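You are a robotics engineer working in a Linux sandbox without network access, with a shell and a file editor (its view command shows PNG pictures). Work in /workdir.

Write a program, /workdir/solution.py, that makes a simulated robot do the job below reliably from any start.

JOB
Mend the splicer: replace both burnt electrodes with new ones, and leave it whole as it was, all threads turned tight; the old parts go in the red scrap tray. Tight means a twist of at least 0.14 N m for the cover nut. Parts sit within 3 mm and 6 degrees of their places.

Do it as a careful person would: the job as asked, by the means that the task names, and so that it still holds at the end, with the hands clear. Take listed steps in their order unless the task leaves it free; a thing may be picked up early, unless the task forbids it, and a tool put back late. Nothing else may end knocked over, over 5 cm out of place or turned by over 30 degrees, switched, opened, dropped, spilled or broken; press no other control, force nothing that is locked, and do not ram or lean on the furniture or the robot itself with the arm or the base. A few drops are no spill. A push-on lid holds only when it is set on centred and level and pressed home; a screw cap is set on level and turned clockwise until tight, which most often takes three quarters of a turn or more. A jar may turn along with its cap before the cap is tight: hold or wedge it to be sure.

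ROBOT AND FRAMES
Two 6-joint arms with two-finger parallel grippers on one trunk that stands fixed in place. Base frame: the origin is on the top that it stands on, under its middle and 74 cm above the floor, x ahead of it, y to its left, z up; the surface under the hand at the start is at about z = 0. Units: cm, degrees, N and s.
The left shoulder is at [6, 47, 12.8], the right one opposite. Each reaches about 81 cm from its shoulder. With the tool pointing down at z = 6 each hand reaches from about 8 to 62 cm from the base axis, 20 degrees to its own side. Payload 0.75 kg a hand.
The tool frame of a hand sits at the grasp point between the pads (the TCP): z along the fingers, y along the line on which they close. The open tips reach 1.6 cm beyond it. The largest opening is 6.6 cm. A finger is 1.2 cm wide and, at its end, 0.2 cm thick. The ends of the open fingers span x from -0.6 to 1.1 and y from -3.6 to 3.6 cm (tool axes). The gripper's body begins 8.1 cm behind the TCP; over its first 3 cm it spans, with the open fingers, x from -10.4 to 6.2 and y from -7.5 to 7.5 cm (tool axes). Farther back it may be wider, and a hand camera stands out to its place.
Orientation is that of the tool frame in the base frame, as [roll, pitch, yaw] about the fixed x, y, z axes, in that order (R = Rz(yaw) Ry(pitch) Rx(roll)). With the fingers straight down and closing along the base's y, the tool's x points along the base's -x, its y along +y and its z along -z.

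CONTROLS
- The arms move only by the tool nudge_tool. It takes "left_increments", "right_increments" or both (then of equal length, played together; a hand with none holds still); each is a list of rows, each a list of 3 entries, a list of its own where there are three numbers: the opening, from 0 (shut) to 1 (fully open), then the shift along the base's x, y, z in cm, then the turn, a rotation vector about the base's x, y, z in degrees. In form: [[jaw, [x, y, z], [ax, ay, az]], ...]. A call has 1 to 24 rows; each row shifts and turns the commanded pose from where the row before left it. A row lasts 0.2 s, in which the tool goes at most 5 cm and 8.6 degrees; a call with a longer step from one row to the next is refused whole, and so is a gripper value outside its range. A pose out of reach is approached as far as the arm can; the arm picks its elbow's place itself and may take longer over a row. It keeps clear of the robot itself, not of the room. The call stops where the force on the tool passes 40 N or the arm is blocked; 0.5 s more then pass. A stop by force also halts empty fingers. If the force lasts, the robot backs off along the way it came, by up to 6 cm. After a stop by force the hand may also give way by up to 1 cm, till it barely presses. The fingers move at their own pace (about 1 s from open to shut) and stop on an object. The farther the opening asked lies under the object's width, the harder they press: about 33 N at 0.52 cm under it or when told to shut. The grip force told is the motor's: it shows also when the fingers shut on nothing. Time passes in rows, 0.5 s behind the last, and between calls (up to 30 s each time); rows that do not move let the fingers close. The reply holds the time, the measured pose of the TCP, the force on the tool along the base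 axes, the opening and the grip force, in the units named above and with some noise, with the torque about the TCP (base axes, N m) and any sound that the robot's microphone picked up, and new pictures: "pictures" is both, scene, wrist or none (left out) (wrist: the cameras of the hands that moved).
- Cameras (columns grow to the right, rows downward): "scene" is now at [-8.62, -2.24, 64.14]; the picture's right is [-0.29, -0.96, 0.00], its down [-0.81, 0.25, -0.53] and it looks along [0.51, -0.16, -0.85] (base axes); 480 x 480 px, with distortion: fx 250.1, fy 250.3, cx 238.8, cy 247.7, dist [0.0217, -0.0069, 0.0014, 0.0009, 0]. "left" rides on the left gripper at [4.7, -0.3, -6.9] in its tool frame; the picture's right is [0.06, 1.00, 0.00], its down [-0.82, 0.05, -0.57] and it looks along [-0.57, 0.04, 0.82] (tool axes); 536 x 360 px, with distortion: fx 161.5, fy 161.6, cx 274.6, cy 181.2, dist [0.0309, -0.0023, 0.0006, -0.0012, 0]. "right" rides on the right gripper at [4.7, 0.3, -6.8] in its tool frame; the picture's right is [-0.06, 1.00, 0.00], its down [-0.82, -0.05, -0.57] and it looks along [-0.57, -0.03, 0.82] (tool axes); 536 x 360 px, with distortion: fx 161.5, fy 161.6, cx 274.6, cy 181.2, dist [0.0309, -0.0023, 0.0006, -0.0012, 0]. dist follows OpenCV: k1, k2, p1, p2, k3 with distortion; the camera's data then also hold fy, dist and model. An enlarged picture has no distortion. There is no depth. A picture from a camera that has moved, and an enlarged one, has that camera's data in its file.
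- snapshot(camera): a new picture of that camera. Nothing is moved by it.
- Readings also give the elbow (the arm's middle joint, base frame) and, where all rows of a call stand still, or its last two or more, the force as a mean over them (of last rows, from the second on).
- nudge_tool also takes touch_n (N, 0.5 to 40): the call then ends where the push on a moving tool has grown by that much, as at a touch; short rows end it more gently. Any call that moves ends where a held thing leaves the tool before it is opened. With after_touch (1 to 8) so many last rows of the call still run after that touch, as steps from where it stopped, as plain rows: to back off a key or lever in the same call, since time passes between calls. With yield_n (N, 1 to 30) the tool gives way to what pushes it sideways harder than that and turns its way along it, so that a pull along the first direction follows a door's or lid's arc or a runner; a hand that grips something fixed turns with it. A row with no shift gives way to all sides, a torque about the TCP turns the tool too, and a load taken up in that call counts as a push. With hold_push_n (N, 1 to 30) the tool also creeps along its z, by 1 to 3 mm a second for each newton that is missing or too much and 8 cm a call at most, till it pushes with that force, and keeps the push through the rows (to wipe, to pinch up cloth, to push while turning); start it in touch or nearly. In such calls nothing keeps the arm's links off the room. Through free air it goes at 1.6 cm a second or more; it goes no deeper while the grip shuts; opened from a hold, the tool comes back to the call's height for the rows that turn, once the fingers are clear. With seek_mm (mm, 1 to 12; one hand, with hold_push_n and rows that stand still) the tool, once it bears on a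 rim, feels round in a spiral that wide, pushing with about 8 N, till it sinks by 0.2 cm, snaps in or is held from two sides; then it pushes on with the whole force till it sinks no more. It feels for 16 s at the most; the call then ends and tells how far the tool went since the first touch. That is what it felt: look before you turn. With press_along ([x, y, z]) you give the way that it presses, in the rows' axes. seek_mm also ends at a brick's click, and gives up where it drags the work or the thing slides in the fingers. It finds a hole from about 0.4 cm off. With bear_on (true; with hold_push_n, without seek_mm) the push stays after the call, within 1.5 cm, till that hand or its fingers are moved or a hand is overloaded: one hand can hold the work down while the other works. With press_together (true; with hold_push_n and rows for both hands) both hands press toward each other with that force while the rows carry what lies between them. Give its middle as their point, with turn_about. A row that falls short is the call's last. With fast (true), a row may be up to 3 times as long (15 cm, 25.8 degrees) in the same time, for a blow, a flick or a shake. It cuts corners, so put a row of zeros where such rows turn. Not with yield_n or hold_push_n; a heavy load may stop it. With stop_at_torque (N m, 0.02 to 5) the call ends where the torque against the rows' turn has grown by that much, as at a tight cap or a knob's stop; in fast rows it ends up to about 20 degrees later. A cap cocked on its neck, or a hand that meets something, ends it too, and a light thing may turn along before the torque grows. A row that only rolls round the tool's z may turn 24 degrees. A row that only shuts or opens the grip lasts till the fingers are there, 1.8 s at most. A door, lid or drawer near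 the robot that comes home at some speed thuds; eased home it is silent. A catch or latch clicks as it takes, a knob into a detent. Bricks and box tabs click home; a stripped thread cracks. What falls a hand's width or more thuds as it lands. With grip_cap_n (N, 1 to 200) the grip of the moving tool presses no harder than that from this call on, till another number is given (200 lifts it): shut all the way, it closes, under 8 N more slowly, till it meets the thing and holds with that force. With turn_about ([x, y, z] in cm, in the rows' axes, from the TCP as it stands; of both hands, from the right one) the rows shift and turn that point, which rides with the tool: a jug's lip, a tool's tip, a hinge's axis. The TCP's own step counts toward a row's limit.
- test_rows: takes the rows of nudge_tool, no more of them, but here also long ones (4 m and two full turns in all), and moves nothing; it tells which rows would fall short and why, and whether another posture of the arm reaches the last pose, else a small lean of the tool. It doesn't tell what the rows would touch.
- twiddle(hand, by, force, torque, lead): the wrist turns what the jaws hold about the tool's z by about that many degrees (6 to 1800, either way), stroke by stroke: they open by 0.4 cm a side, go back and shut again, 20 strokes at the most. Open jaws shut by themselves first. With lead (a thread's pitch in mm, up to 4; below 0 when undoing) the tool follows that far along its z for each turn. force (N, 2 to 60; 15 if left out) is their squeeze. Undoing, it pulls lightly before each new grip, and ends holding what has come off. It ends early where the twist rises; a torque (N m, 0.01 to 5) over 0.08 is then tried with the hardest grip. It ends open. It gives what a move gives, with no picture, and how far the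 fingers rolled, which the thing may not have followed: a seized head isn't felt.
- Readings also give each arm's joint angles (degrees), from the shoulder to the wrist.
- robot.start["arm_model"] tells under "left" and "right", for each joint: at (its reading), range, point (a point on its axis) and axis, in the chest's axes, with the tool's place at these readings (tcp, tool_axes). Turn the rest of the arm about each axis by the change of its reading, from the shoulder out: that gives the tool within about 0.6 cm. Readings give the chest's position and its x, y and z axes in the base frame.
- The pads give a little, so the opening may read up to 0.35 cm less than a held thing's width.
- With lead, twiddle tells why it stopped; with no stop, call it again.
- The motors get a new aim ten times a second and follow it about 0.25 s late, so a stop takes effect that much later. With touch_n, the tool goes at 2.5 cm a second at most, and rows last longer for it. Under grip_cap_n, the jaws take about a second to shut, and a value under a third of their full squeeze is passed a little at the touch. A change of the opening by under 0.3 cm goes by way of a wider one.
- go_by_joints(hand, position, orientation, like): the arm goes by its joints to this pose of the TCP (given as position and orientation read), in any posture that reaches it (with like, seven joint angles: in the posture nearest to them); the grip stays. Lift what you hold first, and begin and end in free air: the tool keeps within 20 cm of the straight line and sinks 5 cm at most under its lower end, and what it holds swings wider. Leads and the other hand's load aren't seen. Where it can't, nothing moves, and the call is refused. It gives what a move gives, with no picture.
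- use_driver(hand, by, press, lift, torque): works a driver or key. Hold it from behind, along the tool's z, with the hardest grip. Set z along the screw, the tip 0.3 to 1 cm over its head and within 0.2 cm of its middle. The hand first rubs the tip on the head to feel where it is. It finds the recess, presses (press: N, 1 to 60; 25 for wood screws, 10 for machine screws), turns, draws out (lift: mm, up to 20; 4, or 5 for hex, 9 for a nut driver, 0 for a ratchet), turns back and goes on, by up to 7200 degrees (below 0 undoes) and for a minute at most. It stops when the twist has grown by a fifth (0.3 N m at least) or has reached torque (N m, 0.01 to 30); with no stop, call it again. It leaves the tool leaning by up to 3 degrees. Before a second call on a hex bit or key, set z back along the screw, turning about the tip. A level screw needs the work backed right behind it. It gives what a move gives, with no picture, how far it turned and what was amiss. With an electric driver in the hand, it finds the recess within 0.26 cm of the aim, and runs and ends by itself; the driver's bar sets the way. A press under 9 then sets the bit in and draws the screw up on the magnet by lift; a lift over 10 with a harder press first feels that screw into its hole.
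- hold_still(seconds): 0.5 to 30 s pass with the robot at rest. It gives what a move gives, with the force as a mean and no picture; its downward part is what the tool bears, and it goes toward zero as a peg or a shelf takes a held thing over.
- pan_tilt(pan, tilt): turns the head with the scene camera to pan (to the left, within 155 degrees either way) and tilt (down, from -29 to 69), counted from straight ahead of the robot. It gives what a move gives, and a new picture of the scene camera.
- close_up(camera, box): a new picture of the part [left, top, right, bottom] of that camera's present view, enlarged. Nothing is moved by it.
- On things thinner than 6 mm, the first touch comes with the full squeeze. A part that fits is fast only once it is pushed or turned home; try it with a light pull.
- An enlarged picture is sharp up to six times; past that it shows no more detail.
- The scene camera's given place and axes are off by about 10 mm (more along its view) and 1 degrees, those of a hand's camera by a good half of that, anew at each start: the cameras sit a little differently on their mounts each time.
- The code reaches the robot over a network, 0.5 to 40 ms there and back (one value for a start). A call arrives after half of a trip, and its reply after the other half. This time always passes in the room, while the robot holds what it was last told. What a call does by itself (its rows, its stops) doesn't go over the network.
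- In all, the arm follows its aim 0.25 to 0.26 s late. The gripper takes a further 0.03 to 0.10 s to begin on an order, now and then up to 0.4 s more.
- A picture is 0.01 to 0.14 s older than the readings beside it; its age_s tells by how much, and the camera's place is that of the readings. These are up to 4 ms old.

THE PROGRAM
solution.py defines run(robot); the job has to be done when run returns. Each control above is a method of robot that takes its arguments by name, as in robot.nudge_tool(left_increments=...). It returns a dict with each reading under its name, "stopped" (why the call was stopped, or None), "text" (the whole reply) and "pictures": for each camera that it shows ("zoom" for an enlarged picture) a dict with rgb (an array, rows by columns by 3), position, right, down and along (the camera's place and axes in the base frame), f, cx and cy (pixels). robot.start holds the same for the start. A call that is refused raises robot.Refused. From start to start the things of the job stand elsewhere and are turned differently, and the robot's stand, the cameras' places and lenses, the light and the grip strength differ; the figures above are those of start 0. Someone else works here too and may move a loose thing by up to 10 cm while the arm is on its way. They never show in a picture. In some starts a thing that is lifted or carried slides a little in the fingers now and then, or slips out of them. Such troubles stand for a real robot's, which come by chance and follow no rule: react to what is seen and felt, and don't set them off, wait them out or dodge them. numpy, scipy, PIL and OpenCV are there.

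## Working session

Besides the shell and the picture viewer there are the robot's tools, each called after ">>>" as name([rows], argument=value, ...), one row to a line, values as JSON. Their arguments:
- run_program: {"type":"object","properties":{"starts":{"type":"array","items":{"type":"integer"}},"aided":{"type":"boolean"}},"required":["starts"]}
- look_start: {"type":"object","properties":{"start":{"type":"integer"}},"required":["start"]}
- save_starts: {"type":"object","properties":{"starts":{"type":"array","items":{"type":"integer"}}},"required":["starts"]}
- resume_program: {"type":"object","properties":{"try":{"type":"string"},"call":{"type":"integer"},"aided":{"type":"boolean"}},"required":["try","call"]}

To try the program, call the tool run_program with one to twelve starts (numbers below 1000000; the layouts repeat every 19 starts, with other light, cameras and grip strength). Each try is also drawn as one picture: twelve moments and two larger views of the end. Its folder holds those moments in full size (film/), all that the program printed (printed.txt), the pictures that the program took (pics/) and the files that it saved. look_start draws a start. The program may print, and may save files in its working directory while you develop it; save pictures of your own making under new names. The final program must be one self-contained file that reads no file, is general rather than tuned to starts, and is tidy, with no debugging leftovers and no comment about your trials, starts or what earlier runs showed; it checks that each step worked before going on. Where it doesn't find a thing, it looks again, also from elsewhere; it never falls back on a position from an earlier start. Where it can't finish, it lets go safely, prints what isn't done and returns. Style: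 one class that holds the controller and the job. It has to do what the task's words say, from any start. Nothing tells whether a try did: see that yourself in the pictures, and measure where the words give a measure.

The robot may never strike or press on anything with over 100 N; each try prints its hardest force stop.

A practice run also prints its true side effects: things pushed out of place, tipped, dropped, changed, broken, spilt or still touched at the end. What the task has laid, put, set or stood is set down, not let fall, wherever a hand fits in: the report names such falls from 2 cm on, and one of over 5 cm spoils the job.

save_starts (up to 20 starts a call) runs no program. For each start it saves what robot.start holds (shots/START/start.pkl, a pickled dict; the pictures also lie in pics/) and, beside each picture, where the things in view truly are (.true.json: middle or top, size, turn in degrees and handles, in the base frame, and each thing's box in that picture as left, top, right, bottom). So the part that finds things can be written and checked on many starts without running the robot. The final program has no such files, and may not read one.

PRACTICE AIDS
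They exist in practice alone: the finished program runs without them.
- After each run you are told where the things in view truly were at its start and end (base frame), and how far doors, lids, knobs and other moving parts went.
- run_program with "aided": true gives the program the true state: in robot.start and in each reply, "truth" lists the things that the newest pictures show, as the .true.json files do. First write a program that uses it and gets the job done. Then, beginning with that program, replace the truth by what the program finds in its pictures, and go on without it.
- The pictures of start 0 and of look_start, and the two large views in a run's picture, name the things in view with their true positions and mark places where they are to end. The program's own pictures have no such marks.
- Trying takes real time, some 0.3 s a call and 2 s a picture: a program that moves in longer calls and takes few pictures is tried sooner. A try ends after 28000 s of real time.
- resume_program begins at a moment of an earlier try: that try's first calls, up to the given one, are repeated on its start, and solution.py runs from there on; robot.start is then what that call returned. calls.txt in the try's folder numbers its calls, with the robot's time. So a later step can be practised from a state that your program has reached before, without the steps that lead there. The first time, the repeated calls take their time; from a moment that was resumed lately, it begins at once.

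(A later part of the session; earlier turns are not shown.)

View /tmp/a.png

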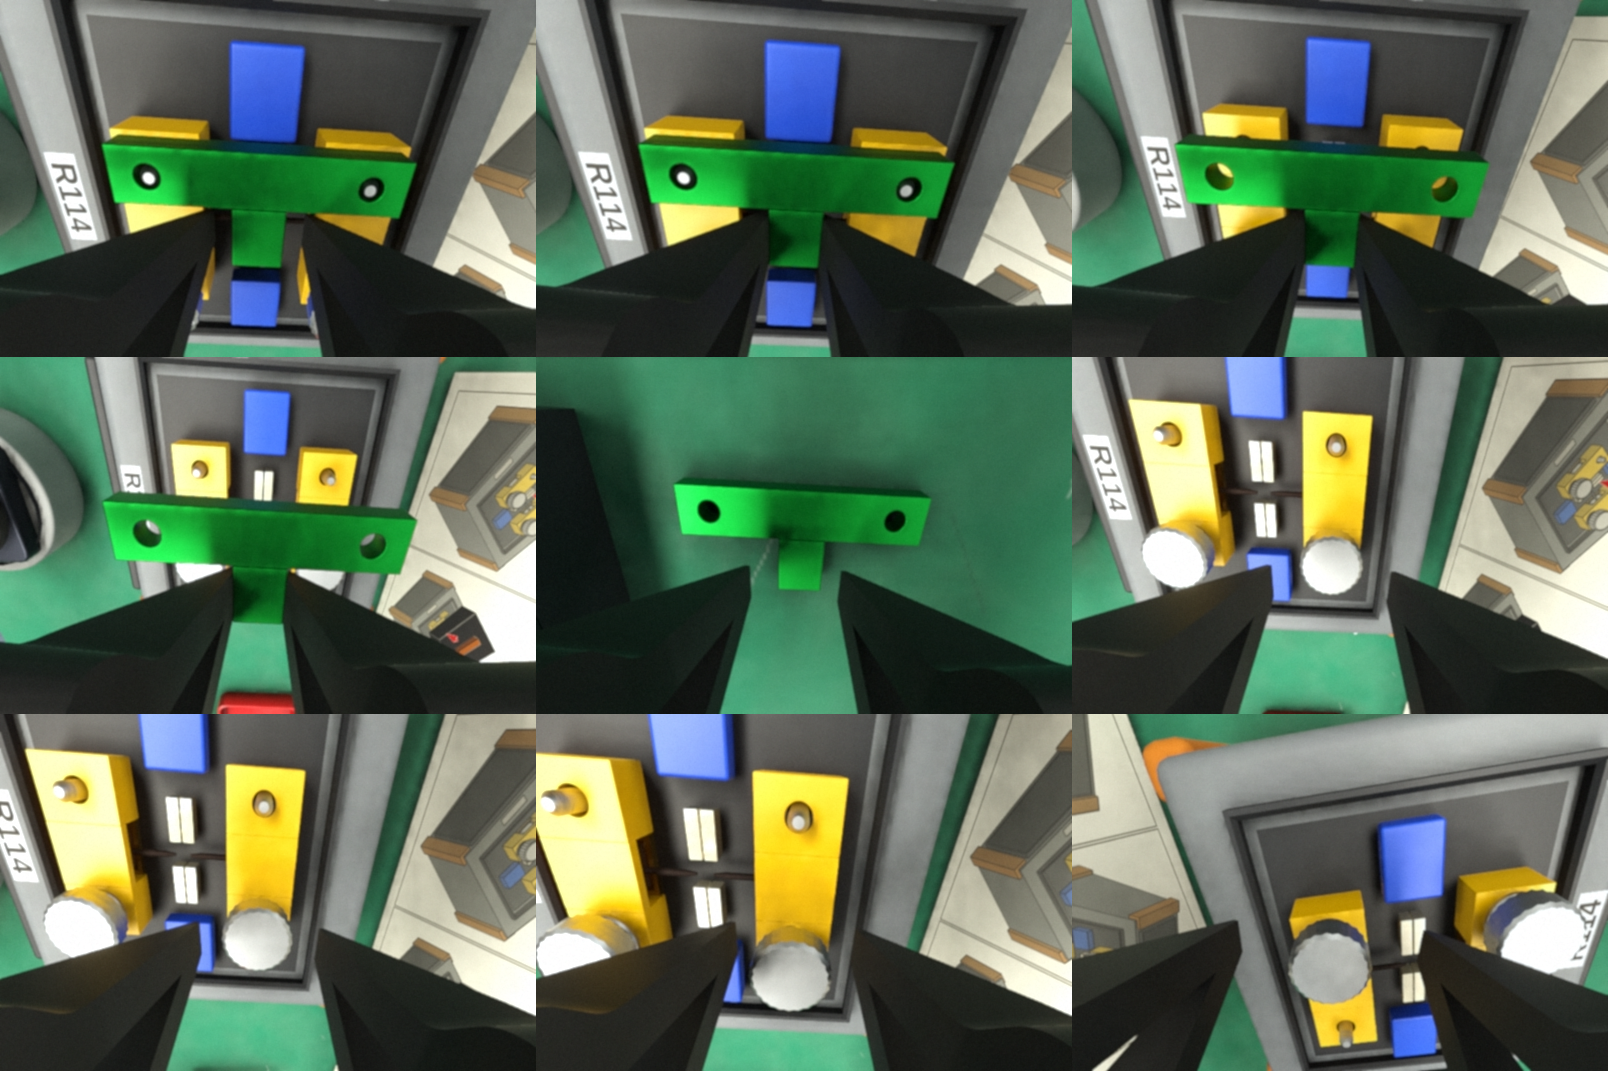

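```bash
cd /workdir; ls; wc -l *.py; cat vis.py
```

```text
__pycache__
ctl.py
dbg.py
dev.py
ex.py
kin.py
models.py
mont.py
pics
plot.py
runs
shots
solution.py
start0
t1.py
t2.py
t3.py
t4.py
t5.py
vis.py
  168 ctl.py
   39 dbg.py
   56 dev.py
   27 ex.py
   29 kin.py
   27 models.py
   12 mont.py
   17 plot.py
   35 solution.py
   14 t1.py
   25 t2.py
   15 t3.py
   43 t4.py
   14 t5.py
  240 vis.py
  761 total
from types import SimpleNamespace as NS
import cv2
import numpy as np
from scipy.spatial import ConvexHull
from scipy.spatial.transform import Rotation as Rot


def pose(p=(0, 0, 0), R=None):
    T = np.eye(4)
    T[:3, 3] = p
    if R is not None:
        T[:3, :3] = R
    return T


def turn(vector):
    return Rot.from_rotvec(vector).as_matrix()


def yawed(degrees):
    return turn([0, 0, np.radians(degrees)])


def inv(T):
    return pose(-T[:3, :3].T @ T[:3, 3], T[:3, :3].T)


def apply(T, P):
    return np.asarray(P, float) @ T[:3, :3].T + T[:3, 3]


def solid(points, colour, track=1.0):
    """A convex body: its corners, face planes, and the edges between its faces."""
    points = np.array(points, float)
    hull = ConvexHull(points)
    planes, face = [], []
    for eq in hull.equations:
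        same = [k for k, p in enumerate(planes) if np.abs(p - eq).max() < 1e-4]
        face.append(same[0] if same else len(planes))
        if not same:
            planes.append(eq)
    edges = {tuple(sorted(np.delete(tri, k))) + tuple(sorted((face[t], face[n])))
             for t, tri in enumerate(hull.simplices) for k, n in enumerate(hull.neighbors[t])
             if face[t] != face[n]}
    return NS(points=points, planes=np.array(planes), edges=np.array(sorted(edges)),
              colour=np.array(colour, float), track=track)


def box(x, y, z, colour, track=1.0):
    return solid([(a, b, c) for a in x for b in y for c in z], colour, track)


def lathe(x, y, rings, colour, track=1.0, sides=16):
    angles = np.arange(sides) * 2 * np.pi / sides
    return solid([(x + r * np.cos(a), y + r * np.sin(a), z) for r, z in rings for a in angles],
                 colour, track)


def features(rgb):
    """Log brightness and two hues that do not depend on the brightness."""
    r, g, b = np.moveaxis(np.asarray(rgb, np.float32), -1, 0)
    total = r + g + b + 45
    return np.stack([np.log(total), 3 * (r - g) / total, 3 * ((r + g) / 2 - b) / total], -1)


def make_view(pic):
    rgb = np.ascontiguousarray(pic['rgb']).astype(np.float32)
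    axes = Rot.from_matrix(np.c_[pic['right'], pic['down'], pic['along']]).as_matrix()
    return NS(rgb=rgb, f=float(pic['f']), c=np.array([pic['cx'], pic['cy']], float),
              size=np.array(rgb.shape[1::-1]), T=pose(pic['position'], axes))


def project(view, P):
    return view.c + view.f * P[..., :2] / np.maximum(P[..., 2:], 0.1)


def rays(view, uv):
    uv = np.asarray(uv, float)
    return np.concatenate([(uv - view.c) / view.f, np.ones(uv.shape[:-1] + (1,))], -1)


def sample(image, uv):
    uv = np.ascontiguousarray(uv, np.float32)
    return cv2.remap(image, uv[..., 0], uv[..., 1], cv2.INTER_LINEAR, borderMode=cv2.BORDER_REPLICATE)


def cast(scene, directions):
    """Depth, body and height of the face normal where rays from the camera meet the scene."""
    bodies = [(s, T) for model, T in scene for s in model]
    depth = np.full(len(directions), np.inf)
    index = np.full(len(directions), -1)
    up = np.ones(len(directions))
    for k, (s, T) in enumerate(bodies):
        normals = s.planes[:, :3] @ T[:3, :3].T
        rate = directions @ normals.T
        t = (normals @ T[:3, 3] - s.planes[:, 3]) / np.where(np.abs(rate) < 1e-9, 1e-9, rate)
        entering = np.where(rate < 0, t, -np.inf)
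        near, far = entering.max(1), np.where(rate >= 0, t, np.inf).min(1)
        hit = (near < far) & (near > 0) & (near < depth)
        depth[hit], index[hit] = near[hit], k
        up[hit] = s.planes[entering[hit].argmax(1), 2]
    return depth, index, up, [s for s, _ in bodies]


def outline(view, model, T, others, backdrop, gap=5.0):
    """Points on the model's visible edges, with the change of colour expected across each."""
    eye = inv(T)[:3, 3]
    ends, weight, ident = [], [], []
    for k, s in enumerate(model):
        if not s.track:
            continue
        front = s.planes[:, :3] @ eye + s.planes[:, 3] > 0
        a, b = s.edges[:, 2], s.edges[:, 3]
        sharp = (s.planes[a, :3] * s.planes[b, :3]).sum(1) < 0.6
        for i, j in s.edges[(front[a] != front[b]) | (front[a] & sharp), :2]:
            ends.append(s.points[[i, j]])
            weight.append(s.track)
            ident.append((k, i, j))
    ends = np.array(ends)
    seen = apply(T, ends)
    length = np.linalg.norm(np.diff(project(view, seen), axis=1)[:, 0], axis=1)
    count = np.where(seen[..., 2].min(1) > 0.5, np.clip(np.round(length / gap), length > 2, 120), 0).astype(int)
    edge = np.repeat(np.arange(len(ends)), count)
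    along = np.concatenate([(np.arange(n) + 0.5) / max(n, 1) for n in count])
    P = ends[edge, 0] + along[:, None] * (ends[edge, 1] - ends[edge, 0])
    Q = apply(T, P)
    uv = project(view, Q)
    tangent = project(view, seen[edge, 1]) - project(view, seen[edge, 0])
    normal = tangent[:, ::-1] * [1, -1] / np.linalg.norm(tangent, axis=1, keepdims=True)
    keep = ((uv > 4) & (uv < view.size - 5)).all(1)
    P, Q, uv, normal, edge, along = (x[keep] for x in (P, Q, uv, normal, edge, along))
    probes = uv + np.array([-2.2, -0.6, 0.6, 2.2])[:, None, None] * normal
    depth, index, up, bodies = cast([(model, T)] + list(others), rays(view, probes).reshape(-1, 3))
    depth, index, up = (x.reshape(4, -1) for x in (depth, index, up))
    colours = np.array([s.colour for s in bodies] + [backdrop], float)[index]
    shaded = features(colours * (0.55 + 0.45 * np.clip(up, 0, 1))[..., None])
    change = shaded[2] - shaded[1]
    hue = np.linalg.norm(change[:, 1:], axis=1)
    scale = np.where(hue > 0.4, 0.3, 1.0)
    change[:, 0] *= scale
    strength = np.linalg.norm(change, axis=1)
    plain = np.maximum(np.abs(shaded[0] - shaded[1]).max(1), np.abs(shaded[3] - shaded[2]).max(1)) < 0.25
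    own = np.array(ident, int).reshape(-1, 3)[edge]
    keep = ((depth[1:3] > Q[:, 2] - 0.25).all(0) & (index[1:3] == own[:, 0]).any(0) & plain & (strength > 0.2))
    alike = (colours[1] == colours[2]).all(1)
    weight = np.array(weight)[edge] * np.where(alike, 0.35, 1.0)
    direction = change / np.maximum(strength, 1e-6)[:, None]
    direction[:, 0] *= scale
    return NS(P=P[keep], normal=normal[keep], direction=direction[keep], strength=strength[keep],
              weight=weight[keep], own=own[keep], along=along[keep])


def agreement(edges, change):
    """How well measured changes of colour (one row for each edge point) match the expected ones."""
    got = (change * edges.direction[:, None]).sum(-1) / np.minimum(edges.strength, 1.0)[:, None]
    return np.clip(2.2 * got, -0.3, 1.0)


def find_steps(view, edges, uv, reach):
    """Along each edge normal: the places of colour steps and how well each matches."""
    offsets = np.arange(-reach - 3, reach + 3.01, 0.5)
    line = uv[:, None] + offsets[None, :, None] * edges.normal[:, None]
    side = edges.normal[:, None, ::-1] * [1, -1]
    profile = sum(sample(view.rgb, line + k * side) for k in (-1.5, -0.5, 0.5, 1.5)) / 4
    slope = np.linalg.norm(profile[:, 4:] + profile[:, 3:-1] - profile[:, 1:-3] - profile[:, :-4], axis=2)
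    left, mid, right = slope[:, 3:-5], slope[:, 4:-4], slope[:, 5:-3]
    feat = features(profile)
    match = agreement(edges, feat[:, 11:-1] - feat[:, 1:-11])
    match = np.where((mid >= left) & (mid > right) & (match > 0.2), match, 0)
    shift = 0.25 * (left - right) / np.minimum(left - 2 * mid + right, -1e-6)
    return offsets[6:-6] + np.clip(shift, -0.25, 0.25), match


def moved(T, pivot, delta):
    """T shifted by delta[:3] and turned by delta[3:] about the pivot, all in its own axes."""
    R = turn(delta[3:])
    return T @ pose(delta[:3] + pivot - R @ pivot, R)


def refine(view, edges, T, prior, pivot, spread, reach):
    """Robust least squares of the edge points onto the colour steps, under a prior on the pose."""
    uv = project(view, apply(T, edges.P))
    places, match = find_steps(view, edges, uv, reach)
    rows = np.arange(len(uv))
    for width in np.geomspace(max(reach / 2, 1.0), 0.8, 6):
        Q = apply(T, edges.P)
        now = ((project(view, Q) - uv) * edges.normal).sum(1)
        merit = match / (1 + ((places - now[:, None]) / width) ** 2)
        best = merit.argmax(1)
        error = places[rows, best] - now
        w = edges.weight * match[rows, best] / (1 + (error / width) ** 2) ** 2
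        pull = np.c_[edges.normal, -(edges.normal * Q[:, :2]).sum(1) / Q[:, 2]] * (view.f / Q[:, 2:])
        pull = pull @ T[:3, :3]
        J = np.c_[pull, np.cross(edges.P - pivot, pull)]
        D = inv(prior) @ T
        off = np.r_[apply(D, pivot) - pivot, Rot.from_matrix(D[:3, :3]).as_rotvec()]
        info = (J.T * w) @ J / (2 * width ** 2) + spread
        T = moved(T, pivot, np.linalg.solve(info, (J.T * w) @ error / (2 * width ** 2) - spread @ off))
    good = (match[rows, best] > 0) & (np.abs(error) < 1.3)
    return NS(T=T, quality=float(edges.weight @ good / edges.weight.sum()), info=info, edges=edges, good=good, use=(match[rows, best] > 0) & (np.abs(error) < 3),
              found=uv + places[rows, best][:, None] * edges.normal, doubt=float(off @ spread @ off))


def search(view, edges, T, pivot, sigma, rng):
    """A few poses around T at which the edge points meet the expected colours best."""
    pick = rng.permutation(len(edges.P))[:220]
    few = NS(**{k: v[pick] for k, v in vars(edges).items()})
    pixels = view.f / apply(T, few.P)[:, 2].mean()
    centres, scale = np.zeros((1, 6)), 1.0
    for _ in range(3):
        blur = float(np.clip(0.25 * scale * pixels * sigma[:3].max(), 1.2, 5.0))
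        feat = features(cv2.GaussianBlur(view.rgb, (0, 0), 0.6 * blur))
        deltas = centres[rng.integers(len(centres), size=1200)] + 1.3 * scale * sigma * rng.normal(size=(1200, 6))
        deltas[:len(centres)] = centres
        P = np.einsum('hij,nj->nhi', turn(deltas[:, 3:]), few.P - pivot) + pivot + deltas[:, :3]
        uv = project(view, apply(T, P))
        step = (1 + blur) * few.normal[:, None]
        score = few.weight @ agreement(few, sample(feat, uv + step) - sample(feat, uv - step)) / few.weight.sum()
        score -= 0.004 * ((deltas / sigma) ** 2).sum(1)
        centres, scale = deltas[np.argsort(-score)[:12]], 0.4 * scale
    return [moved(T, pivot, delta) for delta in centres[[0, 4, 9]]]


def fit(view, model, prior, others, sigma, backdrop, pivot=(0, 0, 0)):
    """The model's pose in the camera frame; sigma is the prior's spread (cm, degrees) in the model's axes."""
    sigma = np.r_[sigma[:3], np.radians(sigma[3:])]
    pivot, spread = np.array(pivot, float), np.diag(sigma ** -2.0)
    failed = NS(T=prior, quality=0.0, info=spread, doubt=0.0, edges=None)
    edges = outline(view, model, prior, others, backdrop)
    if len(edges.P) < 12:
        return failed
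    starts = [prior] + search(view, edges, prior, pivot, sigma, np.random.default_rng(0))
    result = max((refine(view, edges, T, prior, pivot, spread, 6) for T in starts),
                 key=lambda r: r.quality - 0.004 * r.doubt)
    for reach in (5, 3):
        edges = outline(view, model, result.T, others, backdrop, 4.0)
        if len(edges.P) < 12:
            return failed
        result = refine(view, edges, result.T, prior, pivot, spread, reach)
    return result
```

```bash
cd /workdir; cat models.py; cat ctl.py; cat ex.py; cat solution.py
```

```text
from vis import *
GREY,DARK,PLATE,BLUE,BRASS,GREEN=(160,163,165),(62,62,64),(88,88,88),(55,90,210),(235,190,50),(20,160,50)
STEEL,BLACK,MAT,ORANGE,WHITE=(185,185,185),(30,32,30),(65,160,115),(230,130,50),(235,235,230)
D=dict(rx=5.6,ry=5.2,rh=0.47,px=4.9,py=4.5,b0=2.27,b1=4.6,bw=0.9,bh=0.8,cx=2.69,cw=1.1,ch=1.7,
 gx0=-2.5,gx1=-1.1,gy=3.6,gh=0.95,gs=0.58,gw=0.7,gsh=0.95,gs0=0.2,nr=1.1,nh=1.6,nl=0.7,nc=0.75,
 )
def splicer(d=D):
    d=NS(**d)
    m=[box((-7,7),(-7,7),(-10,0),GREY,0),box((-d.px,d.px),(-d.py,d.py),(0,0.02),PLATE)]
    for s in(-1,1):
        m.append(box((s*d.b0,s*d.b1),(-d.bw,d.bw),(0,d.bh),BLUE))
        m.append(box((s*(d.rx-.35),s*d.rx),(-d.ry,d.ry),(0,d.rh),DARK))
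        m.append(box((-d.rx,d.rx),(s*(d.ry-.35),s*d.ry),(0,d.rh),DARK))
    return m
def cover(d=D,y=0):
    d=NS(**d); return [box((-d.cx,d.cx),(y-d.cw,y+d.cw),(0,d.ch),BRASS)]
def bridge(d=D,z=0):
    d=NS(**d); return [box((d.gx0,d.gx1),(-d.gy,d.gy),(z,z+d.gh),GREEN),box((d.gx1,d.gs),(-d.gw,d.gw),(z+d.gs0,z+d.gsh),GREEN)]
def nut(d=D,x=0,y=0,z=0,track=1):
    d=NS(**d); return [lathe(x,y,[(d.nr,z+d.nl),(d.nr,z+d.nh)],STEEL,track),lathe(x,y,[(d.nc,z),(d.nc,z+d.nl)],STEEL,track)]
PAD_X=0.3
def fingers(width,track=1.0):
    g=width/2
    return [solid([(x*a+PAD_X,s*(g+y),z) for a in(-1,1) for x,y,z in((.5,0,1.6),(.5,.153,1.6),(2.38,.508,-3.4),(1.4,2.43,-3.4))],BLACK,track) for s in(-1,1)]
def nominal(h):
    sg=1 if h=='left' else -1
    return pose([4.7,-.3*sg,-6.8],Rot.from_matrix(np.array([[.06*sg,.998,0],[-.817,.049*sg,-.575],[-.574,.035*sg,.818]]).T).as_matrix())
from models import *
JOINTS = [0, 1, 3, 4, 5, 6]
OPENING = 6.6


def chain_of(model, chest):
    axes = np.array(model['axis'])[JOINTS]
    return NS(at=np.radians(model['at'])[JOINTS], limits=np.radians(model['range'])[JOINTS],
              points=np.array(model['point'])[JOINTS] + chest, axes=axes / np.linalg.norm(axes, axis=1)[:, None],
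              tool=pose(np.add(model['tcp'], chest), Rot.from_matrix(np.transpose(model['tool_axes'])).as_matrix()))


def forward(chain, q):
    """The tool's pose, its Jacobian and a point on each joint's axis."""
    T, points, axes = np.eye(4), [], []
    for point, axis, R in zip(chain.points, chain.axes, turn(chain.axes * (q - chain.at)[:, None])):
        points.append(apply(T, point))
        axes.append(T[:3, :3] @ axis)
        T = T @ pose(point - R @ point, R)
    T = T @ chain.tool
    return T, np.vstack([np.cross(axes, T[:3, 3] - points).T, np.transpose(axes)]), np.array(points)


def gap(A, B):
    """The shift and the turn that lead from pose A to pose B, along the base axes."""
    return np.r_[B[:3, 3] - A[:3, 3], Rot.from_matrix(B[:3, :3] @ A[:3, :3].T).as_rotvec()]


def inverse(chain, T, q):
    """The joint angles near q that give the pose T, or None."""
    q = np.array(q, float)
    for _ in range(40):
        now, J, _ = forward(chain, q)
        step = np.linalg.solve(J.T @ J + 1e-4 * np.eye(6), J.T @ gap(now, T))
        if np.abs(step).max() < 1e-5:
            return q
        q += step * min(1, 0.4 / np.abs(step).max())
    return None


def blend(A, B, part):
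    d = gap(A, B) * part
    return pose(A[:3, 3] + d[:3], turn(d[3:]) @ A[:3, :3])


def shifted(T, d):
    return pose(d) @ T


DOWN = np.diag([-1.0, 1.0, -1.0])


class Ctl:
    def __init__(self, robot):
        self.robot = robot
        start = robot.start
        self.arms = {}
        for name in ('left', 'right'):
            self.arms[name] = NS(name=name, chain=chain_of(start['arm_model'][name], start['chest position']),
                                 jaw=min(1.0, start[name + '_gripper_width'] / OPENING), slack=np.zeros(6),
                                 band=np.radians([0.12, 0.95, 0.35, 0.17, 0.2, 0.15]), eye=inv(nominal(name)))
        self.absorb(start)

    def absorb(self, reply):
        self.reply = reply
        for name, arm in self.arms.items():
            arm.T = pose(reply[name + '_position'],
                         Rot.from_euler('xyz', reply[name + '_orientation'], degrees=True).as_matrix())
            rough = np.radians(reply[name + '_joint angles'])[JOINTS]
            fine = inverse(arm.chain, arm.T, rough)
            arm.q = rough if fine is None or np.abs(fine - rough).max() > 0.02 else fine
            arm.width = reply[name + '_gripper_width']
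            arm.force = np.array(reply[name + '_ft_force'])
        return reply

    def play(self, arm, aims, free=True, **options):
        """Sends the arm through these aims (joint angles), and keeps track of each joint's lag."""
        aim, way = arm.q + arm.slack, np.zeros(6)
        for first in range(0, len(aims), 24):
            before, last, rows = arm.q, forward(arm.chain, aim)[0], []
            for aim in aims[first:first + 24]:
                T = forward(arm.chain, aim)[0]
                d = gap(last, T)
                rows.append([float(arm.jaw), d[:3].tolist(), np.degrees(d[3:]).tolist()])
                last = T
            reply = self.absorb(self.robot.nudge_tool(**{arm.name + '_increments': rows}, **options))
            if reply['stopped']:
                arm.slack = np.zeros(6)
                return False
        arm.slack = aim - arm.q
        return True

    def follow(self, arm, path, free=True, rest=0, **options):
        """Moves through these joint angles, leading each joint by its dead band."""
        start, last, lead, aims = arm.q, arm.q, arm.slack.copy(), []
        travel = np.zeros(6)
        for q in path:
            step = q - last
            travel = np.where(step * travel >= 0, travel + step, step)
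            lead = np.where(np.abs(travel) > np.radians(0.03), np.sign(travel) * arm.band, lead)
            aims.append(q + lead)
            last = q
        rows, last = [], arm.q + arm.slack
        for aim in aims:
            d = gap(forward(arm.chain, last)[0], forward(arm.chain, aim)[0])
            n = int(max(np.linalg.norm(d[:3]) / 4.6, np.degrees(np.linalg.norm(d[3:])) / 8.0)) + 1
            rows += [last + (aim - last) * (k + 1) / n for k in range(n)]
            last = aim
        done = self.play(arm, rows + rows[-1:] * rest, **options)
        if done and free:
            slid = (np.abs(travel) > np.radians(0.1)) & (np.abs(travel - path[-1] + arm.q) > np.radians(0.2)) & \
                   ((travel - path[-1] + arm.q) * travel > 0)
            trust = np.clip(np.abs(travel) / np.radians(4), 0.6, 1.0)
            arm.slack = np.where(slid, arm.slack + trust * (lead - arm.slack), arm.slack)
            arm.slack = np.clip(arm.slack, -arm.band - 0.004, arm.band + 0.004)
        return done

    def line(self, arm, goal, step=2.0, **options):
        d = gap(arm.T, goal)
        n = int(max(np.linalg.norm(d[:3]) / step, np.degrees(np.linalg.norm(d[3:])) / 7.0)) + 1
        path, q = [], arm.q
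        for k in range(n):
            q = inverse(arm.chain, blend(arm.T, goal, (k + 1) / n), q)
            path.append(q)
        return self.follow(arm, path, **options)

    def settle(self, arm, goal, point=(0, 0, 1.6), across=0.06, high=0.15, tries=10):
        """Brings a point that rides with the tool to where it lies when the tool is at the goal."""
        least = np.radians([0.05, 0.3, 0.3, 0.3, 0.3, 0.1])
        allowed = np.array([across, across, high, 0.014, 0.014, 0.01])
        for k in range(tries + 1):
            lever = arm.T[:3, :3] @ point
            error = np.r_[apply(goal, point) - apply(arm.T, point), gap(arm.T, goal)[3:]] / allowed
            print('   settle', k, error * allowed * [1, 1, 1, 57, 57, 57], np.degrees(arm.slack))
            if max(np.hypot(*error[:2]), np.abs(error[2:]).max()) < 1 or k == tries:
                return k < tries
            J = forward(arm.chain, arm.q)[1]
            J = np.vstack([J[:3] + np.cross(J[3:].T, lever).T, J[3:]]) / allowed[:, None]
            noise = np.linalg.norm(J, axis=0) * np.radians([0.06, 0.12, 0.12, 0.1, 0.12, 0.1])
            best = None
            for code in range(1, 64):
                use = np.array([code >> j & 1 for j in range(6)], bool)
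                step = np.zeros(6)
                step[use] = np.linalg.lstsq(J[:, use], error, rcond=None)[0]
                cost = ((J @ step - error) ** 2).sum() + (noise[use] ** 2 * np.where(np.abs(step) < least, 1.5, 1)[use]).sum()
                if best is None or cost < best[0]:
                    best = cost, step
            step = best[1]
            short = (step != 0) & (np.abs(step) < least)
            way = np.where(short & (np.abs(arm.slack) > 0), np.sign(step), 0)
            arm_slack = arm.slack
            q = arm.q.copy()
            back = q - way * np.radians([0.3, 0.5, 0.7, 0.7, 0.7, 0.5])
            path = [back, back] * int(short.any()) + [q + step / 2 + (back - q) / 2, q + step]
            self.follow(arm, path)
            print('       step', np.degrees(step), 'got', np.degrees(arm.q - q))

    def grip(self, arm, width, **options):
        arm.jaw = float(np.clip(width / OPENING, 0, 1))
        return self.play(arm, [arm.q + arm.slack], **options)

    def look(self, arm, box=(140, 40, 408, 220)):
        reply = self.robot.close_up(camera=arm.name, box=list(box))
        view = make_view(reply['pictures']['zoom'])
        view.truth = reply.get('truth')
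        view.T = view.T @ inv(nominal(arm.name)) @ inv(arm.eye)
        view.hand = (fingers(arm.width), arm.eye)
        return view
from ctl import *
import pickle
from PIL import Image
np.set_printoptions(precision=2,suppress=True,linewidth=200)
def six(T): return np.r_[T[:3,3],Rot.from_matrix(T[:3,:3]).as_rotvec(degrees=True)]
class Ex(Ctl):
    def __init__(s,robot):
        super().__init__(robot)
        for h,dl in(('left',[.47,-.32,.22,.41,-.64,-.06]),('right',[.35,-.34,-.17,.48,-1.22,-.31])):
            s.arms[h].eye=moved(inv(nominal(h)),np.array([0,0,1.6]),np.r_[dl[:3],np.radians(dl[3:])])
            s.arms[h].eye=moved(s.arms[h].eye,np.array([0,0,1.6]),np.r_[-PAD_X,0,0,0,np.radians(.8),0])
    def shot(s,arm,name,box=(140,40,408,220)):
        v=s.look(arm,box); v.width=arm.width; v.tool=arm.T; pickle.dump(v,open(name+'.pkl','wb')); Image.fromarray(v.rgb.astype(np.uint8)).save(name+'.png'); return v
    def anchor(s,arm,model,S,name,sig=.2):
        v=s.shot(arm,name)
        r=fit(v,model,inv(v.T)@S,[v.hand],[sig]*3+[sig*4]*3,MAT,[0,0,3]); S2=v.T@r.T
        print(name,'q %.2f'%r.quality,six(S2),'tool in S',six(inv(S2)@arm.T@pose([PAD_X,0,1.6],DOWN)))
        return S2
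    def truth(s,*names):
        for t in s.robot.close_up(camera='scene',box=[0,0,480,480])['truth']:
            if any(n in t['name'] for n in names): print('   T',t['name'],t.get('centre'),t['yaw'],t.get('tilt'))
    def show(s,arm,tag=''):
        l=s.reply;h=arm.name
        print(tag,l['t'],l[h+'_position'],l[h+'_orientation'],'F',l[h+'_ft_force'],'T',l[h+'_torque'],'w',l[h+'_gripper_width'],l[h+'_gripper_force'],l['stopped'] or '')
def tips(x,y,z,yaw,padx=PAD_X):
    "tool pose with the middle of the finger tips there"
    return pose([x,y,z],yawed(yaw)@DOWN)@pose([-padx,0,-1.6])
import sys; sys.path.insert(0,'/workdir')
from ex import *
def run(robot):
    c=Ex(robot);a=c.arms['left']
    S=pose([18.8,2.2,10],yawed(-89));d=D
    base=splicer()+cover(d,2.7)+cover(d,-2.7);nuts=nut(d,1.8,2.7,1.7)+nut(d,1.8,-2.7,1.7)
    c.line(a,S@tips(-.3,0,5.5,0))
    S=c.anchor(a,base+nuts+bridge(d,1.7),S,'a0',.7)
    c.grip(a,2.6)
    c.line(a,S@tips(-.3,0,3.2,0));c.settle(a,S@tips(-.3,0,3.2,0))
    S=c.anchor(a,base+nuts+bridge(d,1.7),S,'a1')
    c.line(a,S@tips(-.3,0,1.85,0),step=.5);c.show(a)
    S=c.anchor(a,base+nuts+bridge(d,1.7),S,'a2')
    c.grip(a,0);c.show(a)
    S=c.anchor(a,base+nuts+bridge(d,1.7),S,'a3')
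    c.line(a,shifted(a.T,S[:3,2]*1.6),step=.3);c.show(a)
    S=c.anchor(a,base+nuts,S,'a4')
    c.line(a,shifted(a.T,[0,0,5]))
    c.shot(a,'a5')
    G=pose([0,0,0],S[:3,:3]@yawed(89))
    c.line(a,pose([30,26,0])@G@tips(0,0,17,-90),step=4)
    c.line(a,pose([30,26,0])@G@tips(0,0,1.5,-90),step=3);c.show(a)
    c.line(a,shifted(a.T,[0,0,-2.5]),step=.25,touch_n=4);c.show(a)
    c.truth('bridge')
    c.grip(a,2.6);c.line(a,shifted(a.T,[0,0,2]));c.shot(a,'a6')
    c.line(a,shifted(a.T,[0,0,16]),step=4)
    c.line(a,S@tips(1.8,2.7,6.5,0,0),step=4)
    c.grip(a,3.4)
    S=c.anchor(a,base+nuts,S,'b0',.4)
    c.line(a,S@tips(1.8,2.7,4,0,0));c.settle(a,S@tips(1.8,2.7,4,0,0))
    S=c.anchor(a,base+nuts,S,'b1')
    c.line(a,S@tips(1.8,2.7,2.3,0,0),step=.5);c.show(a)
    S=c.anchor(a,base+nuts,S,'b2')
    r=c.absorb(robot.twiddle(hand='left',by=-360,lead=-1.0,force=30));print(r['text'])
    c.shot(a,'b3');c.truth('nut')
```

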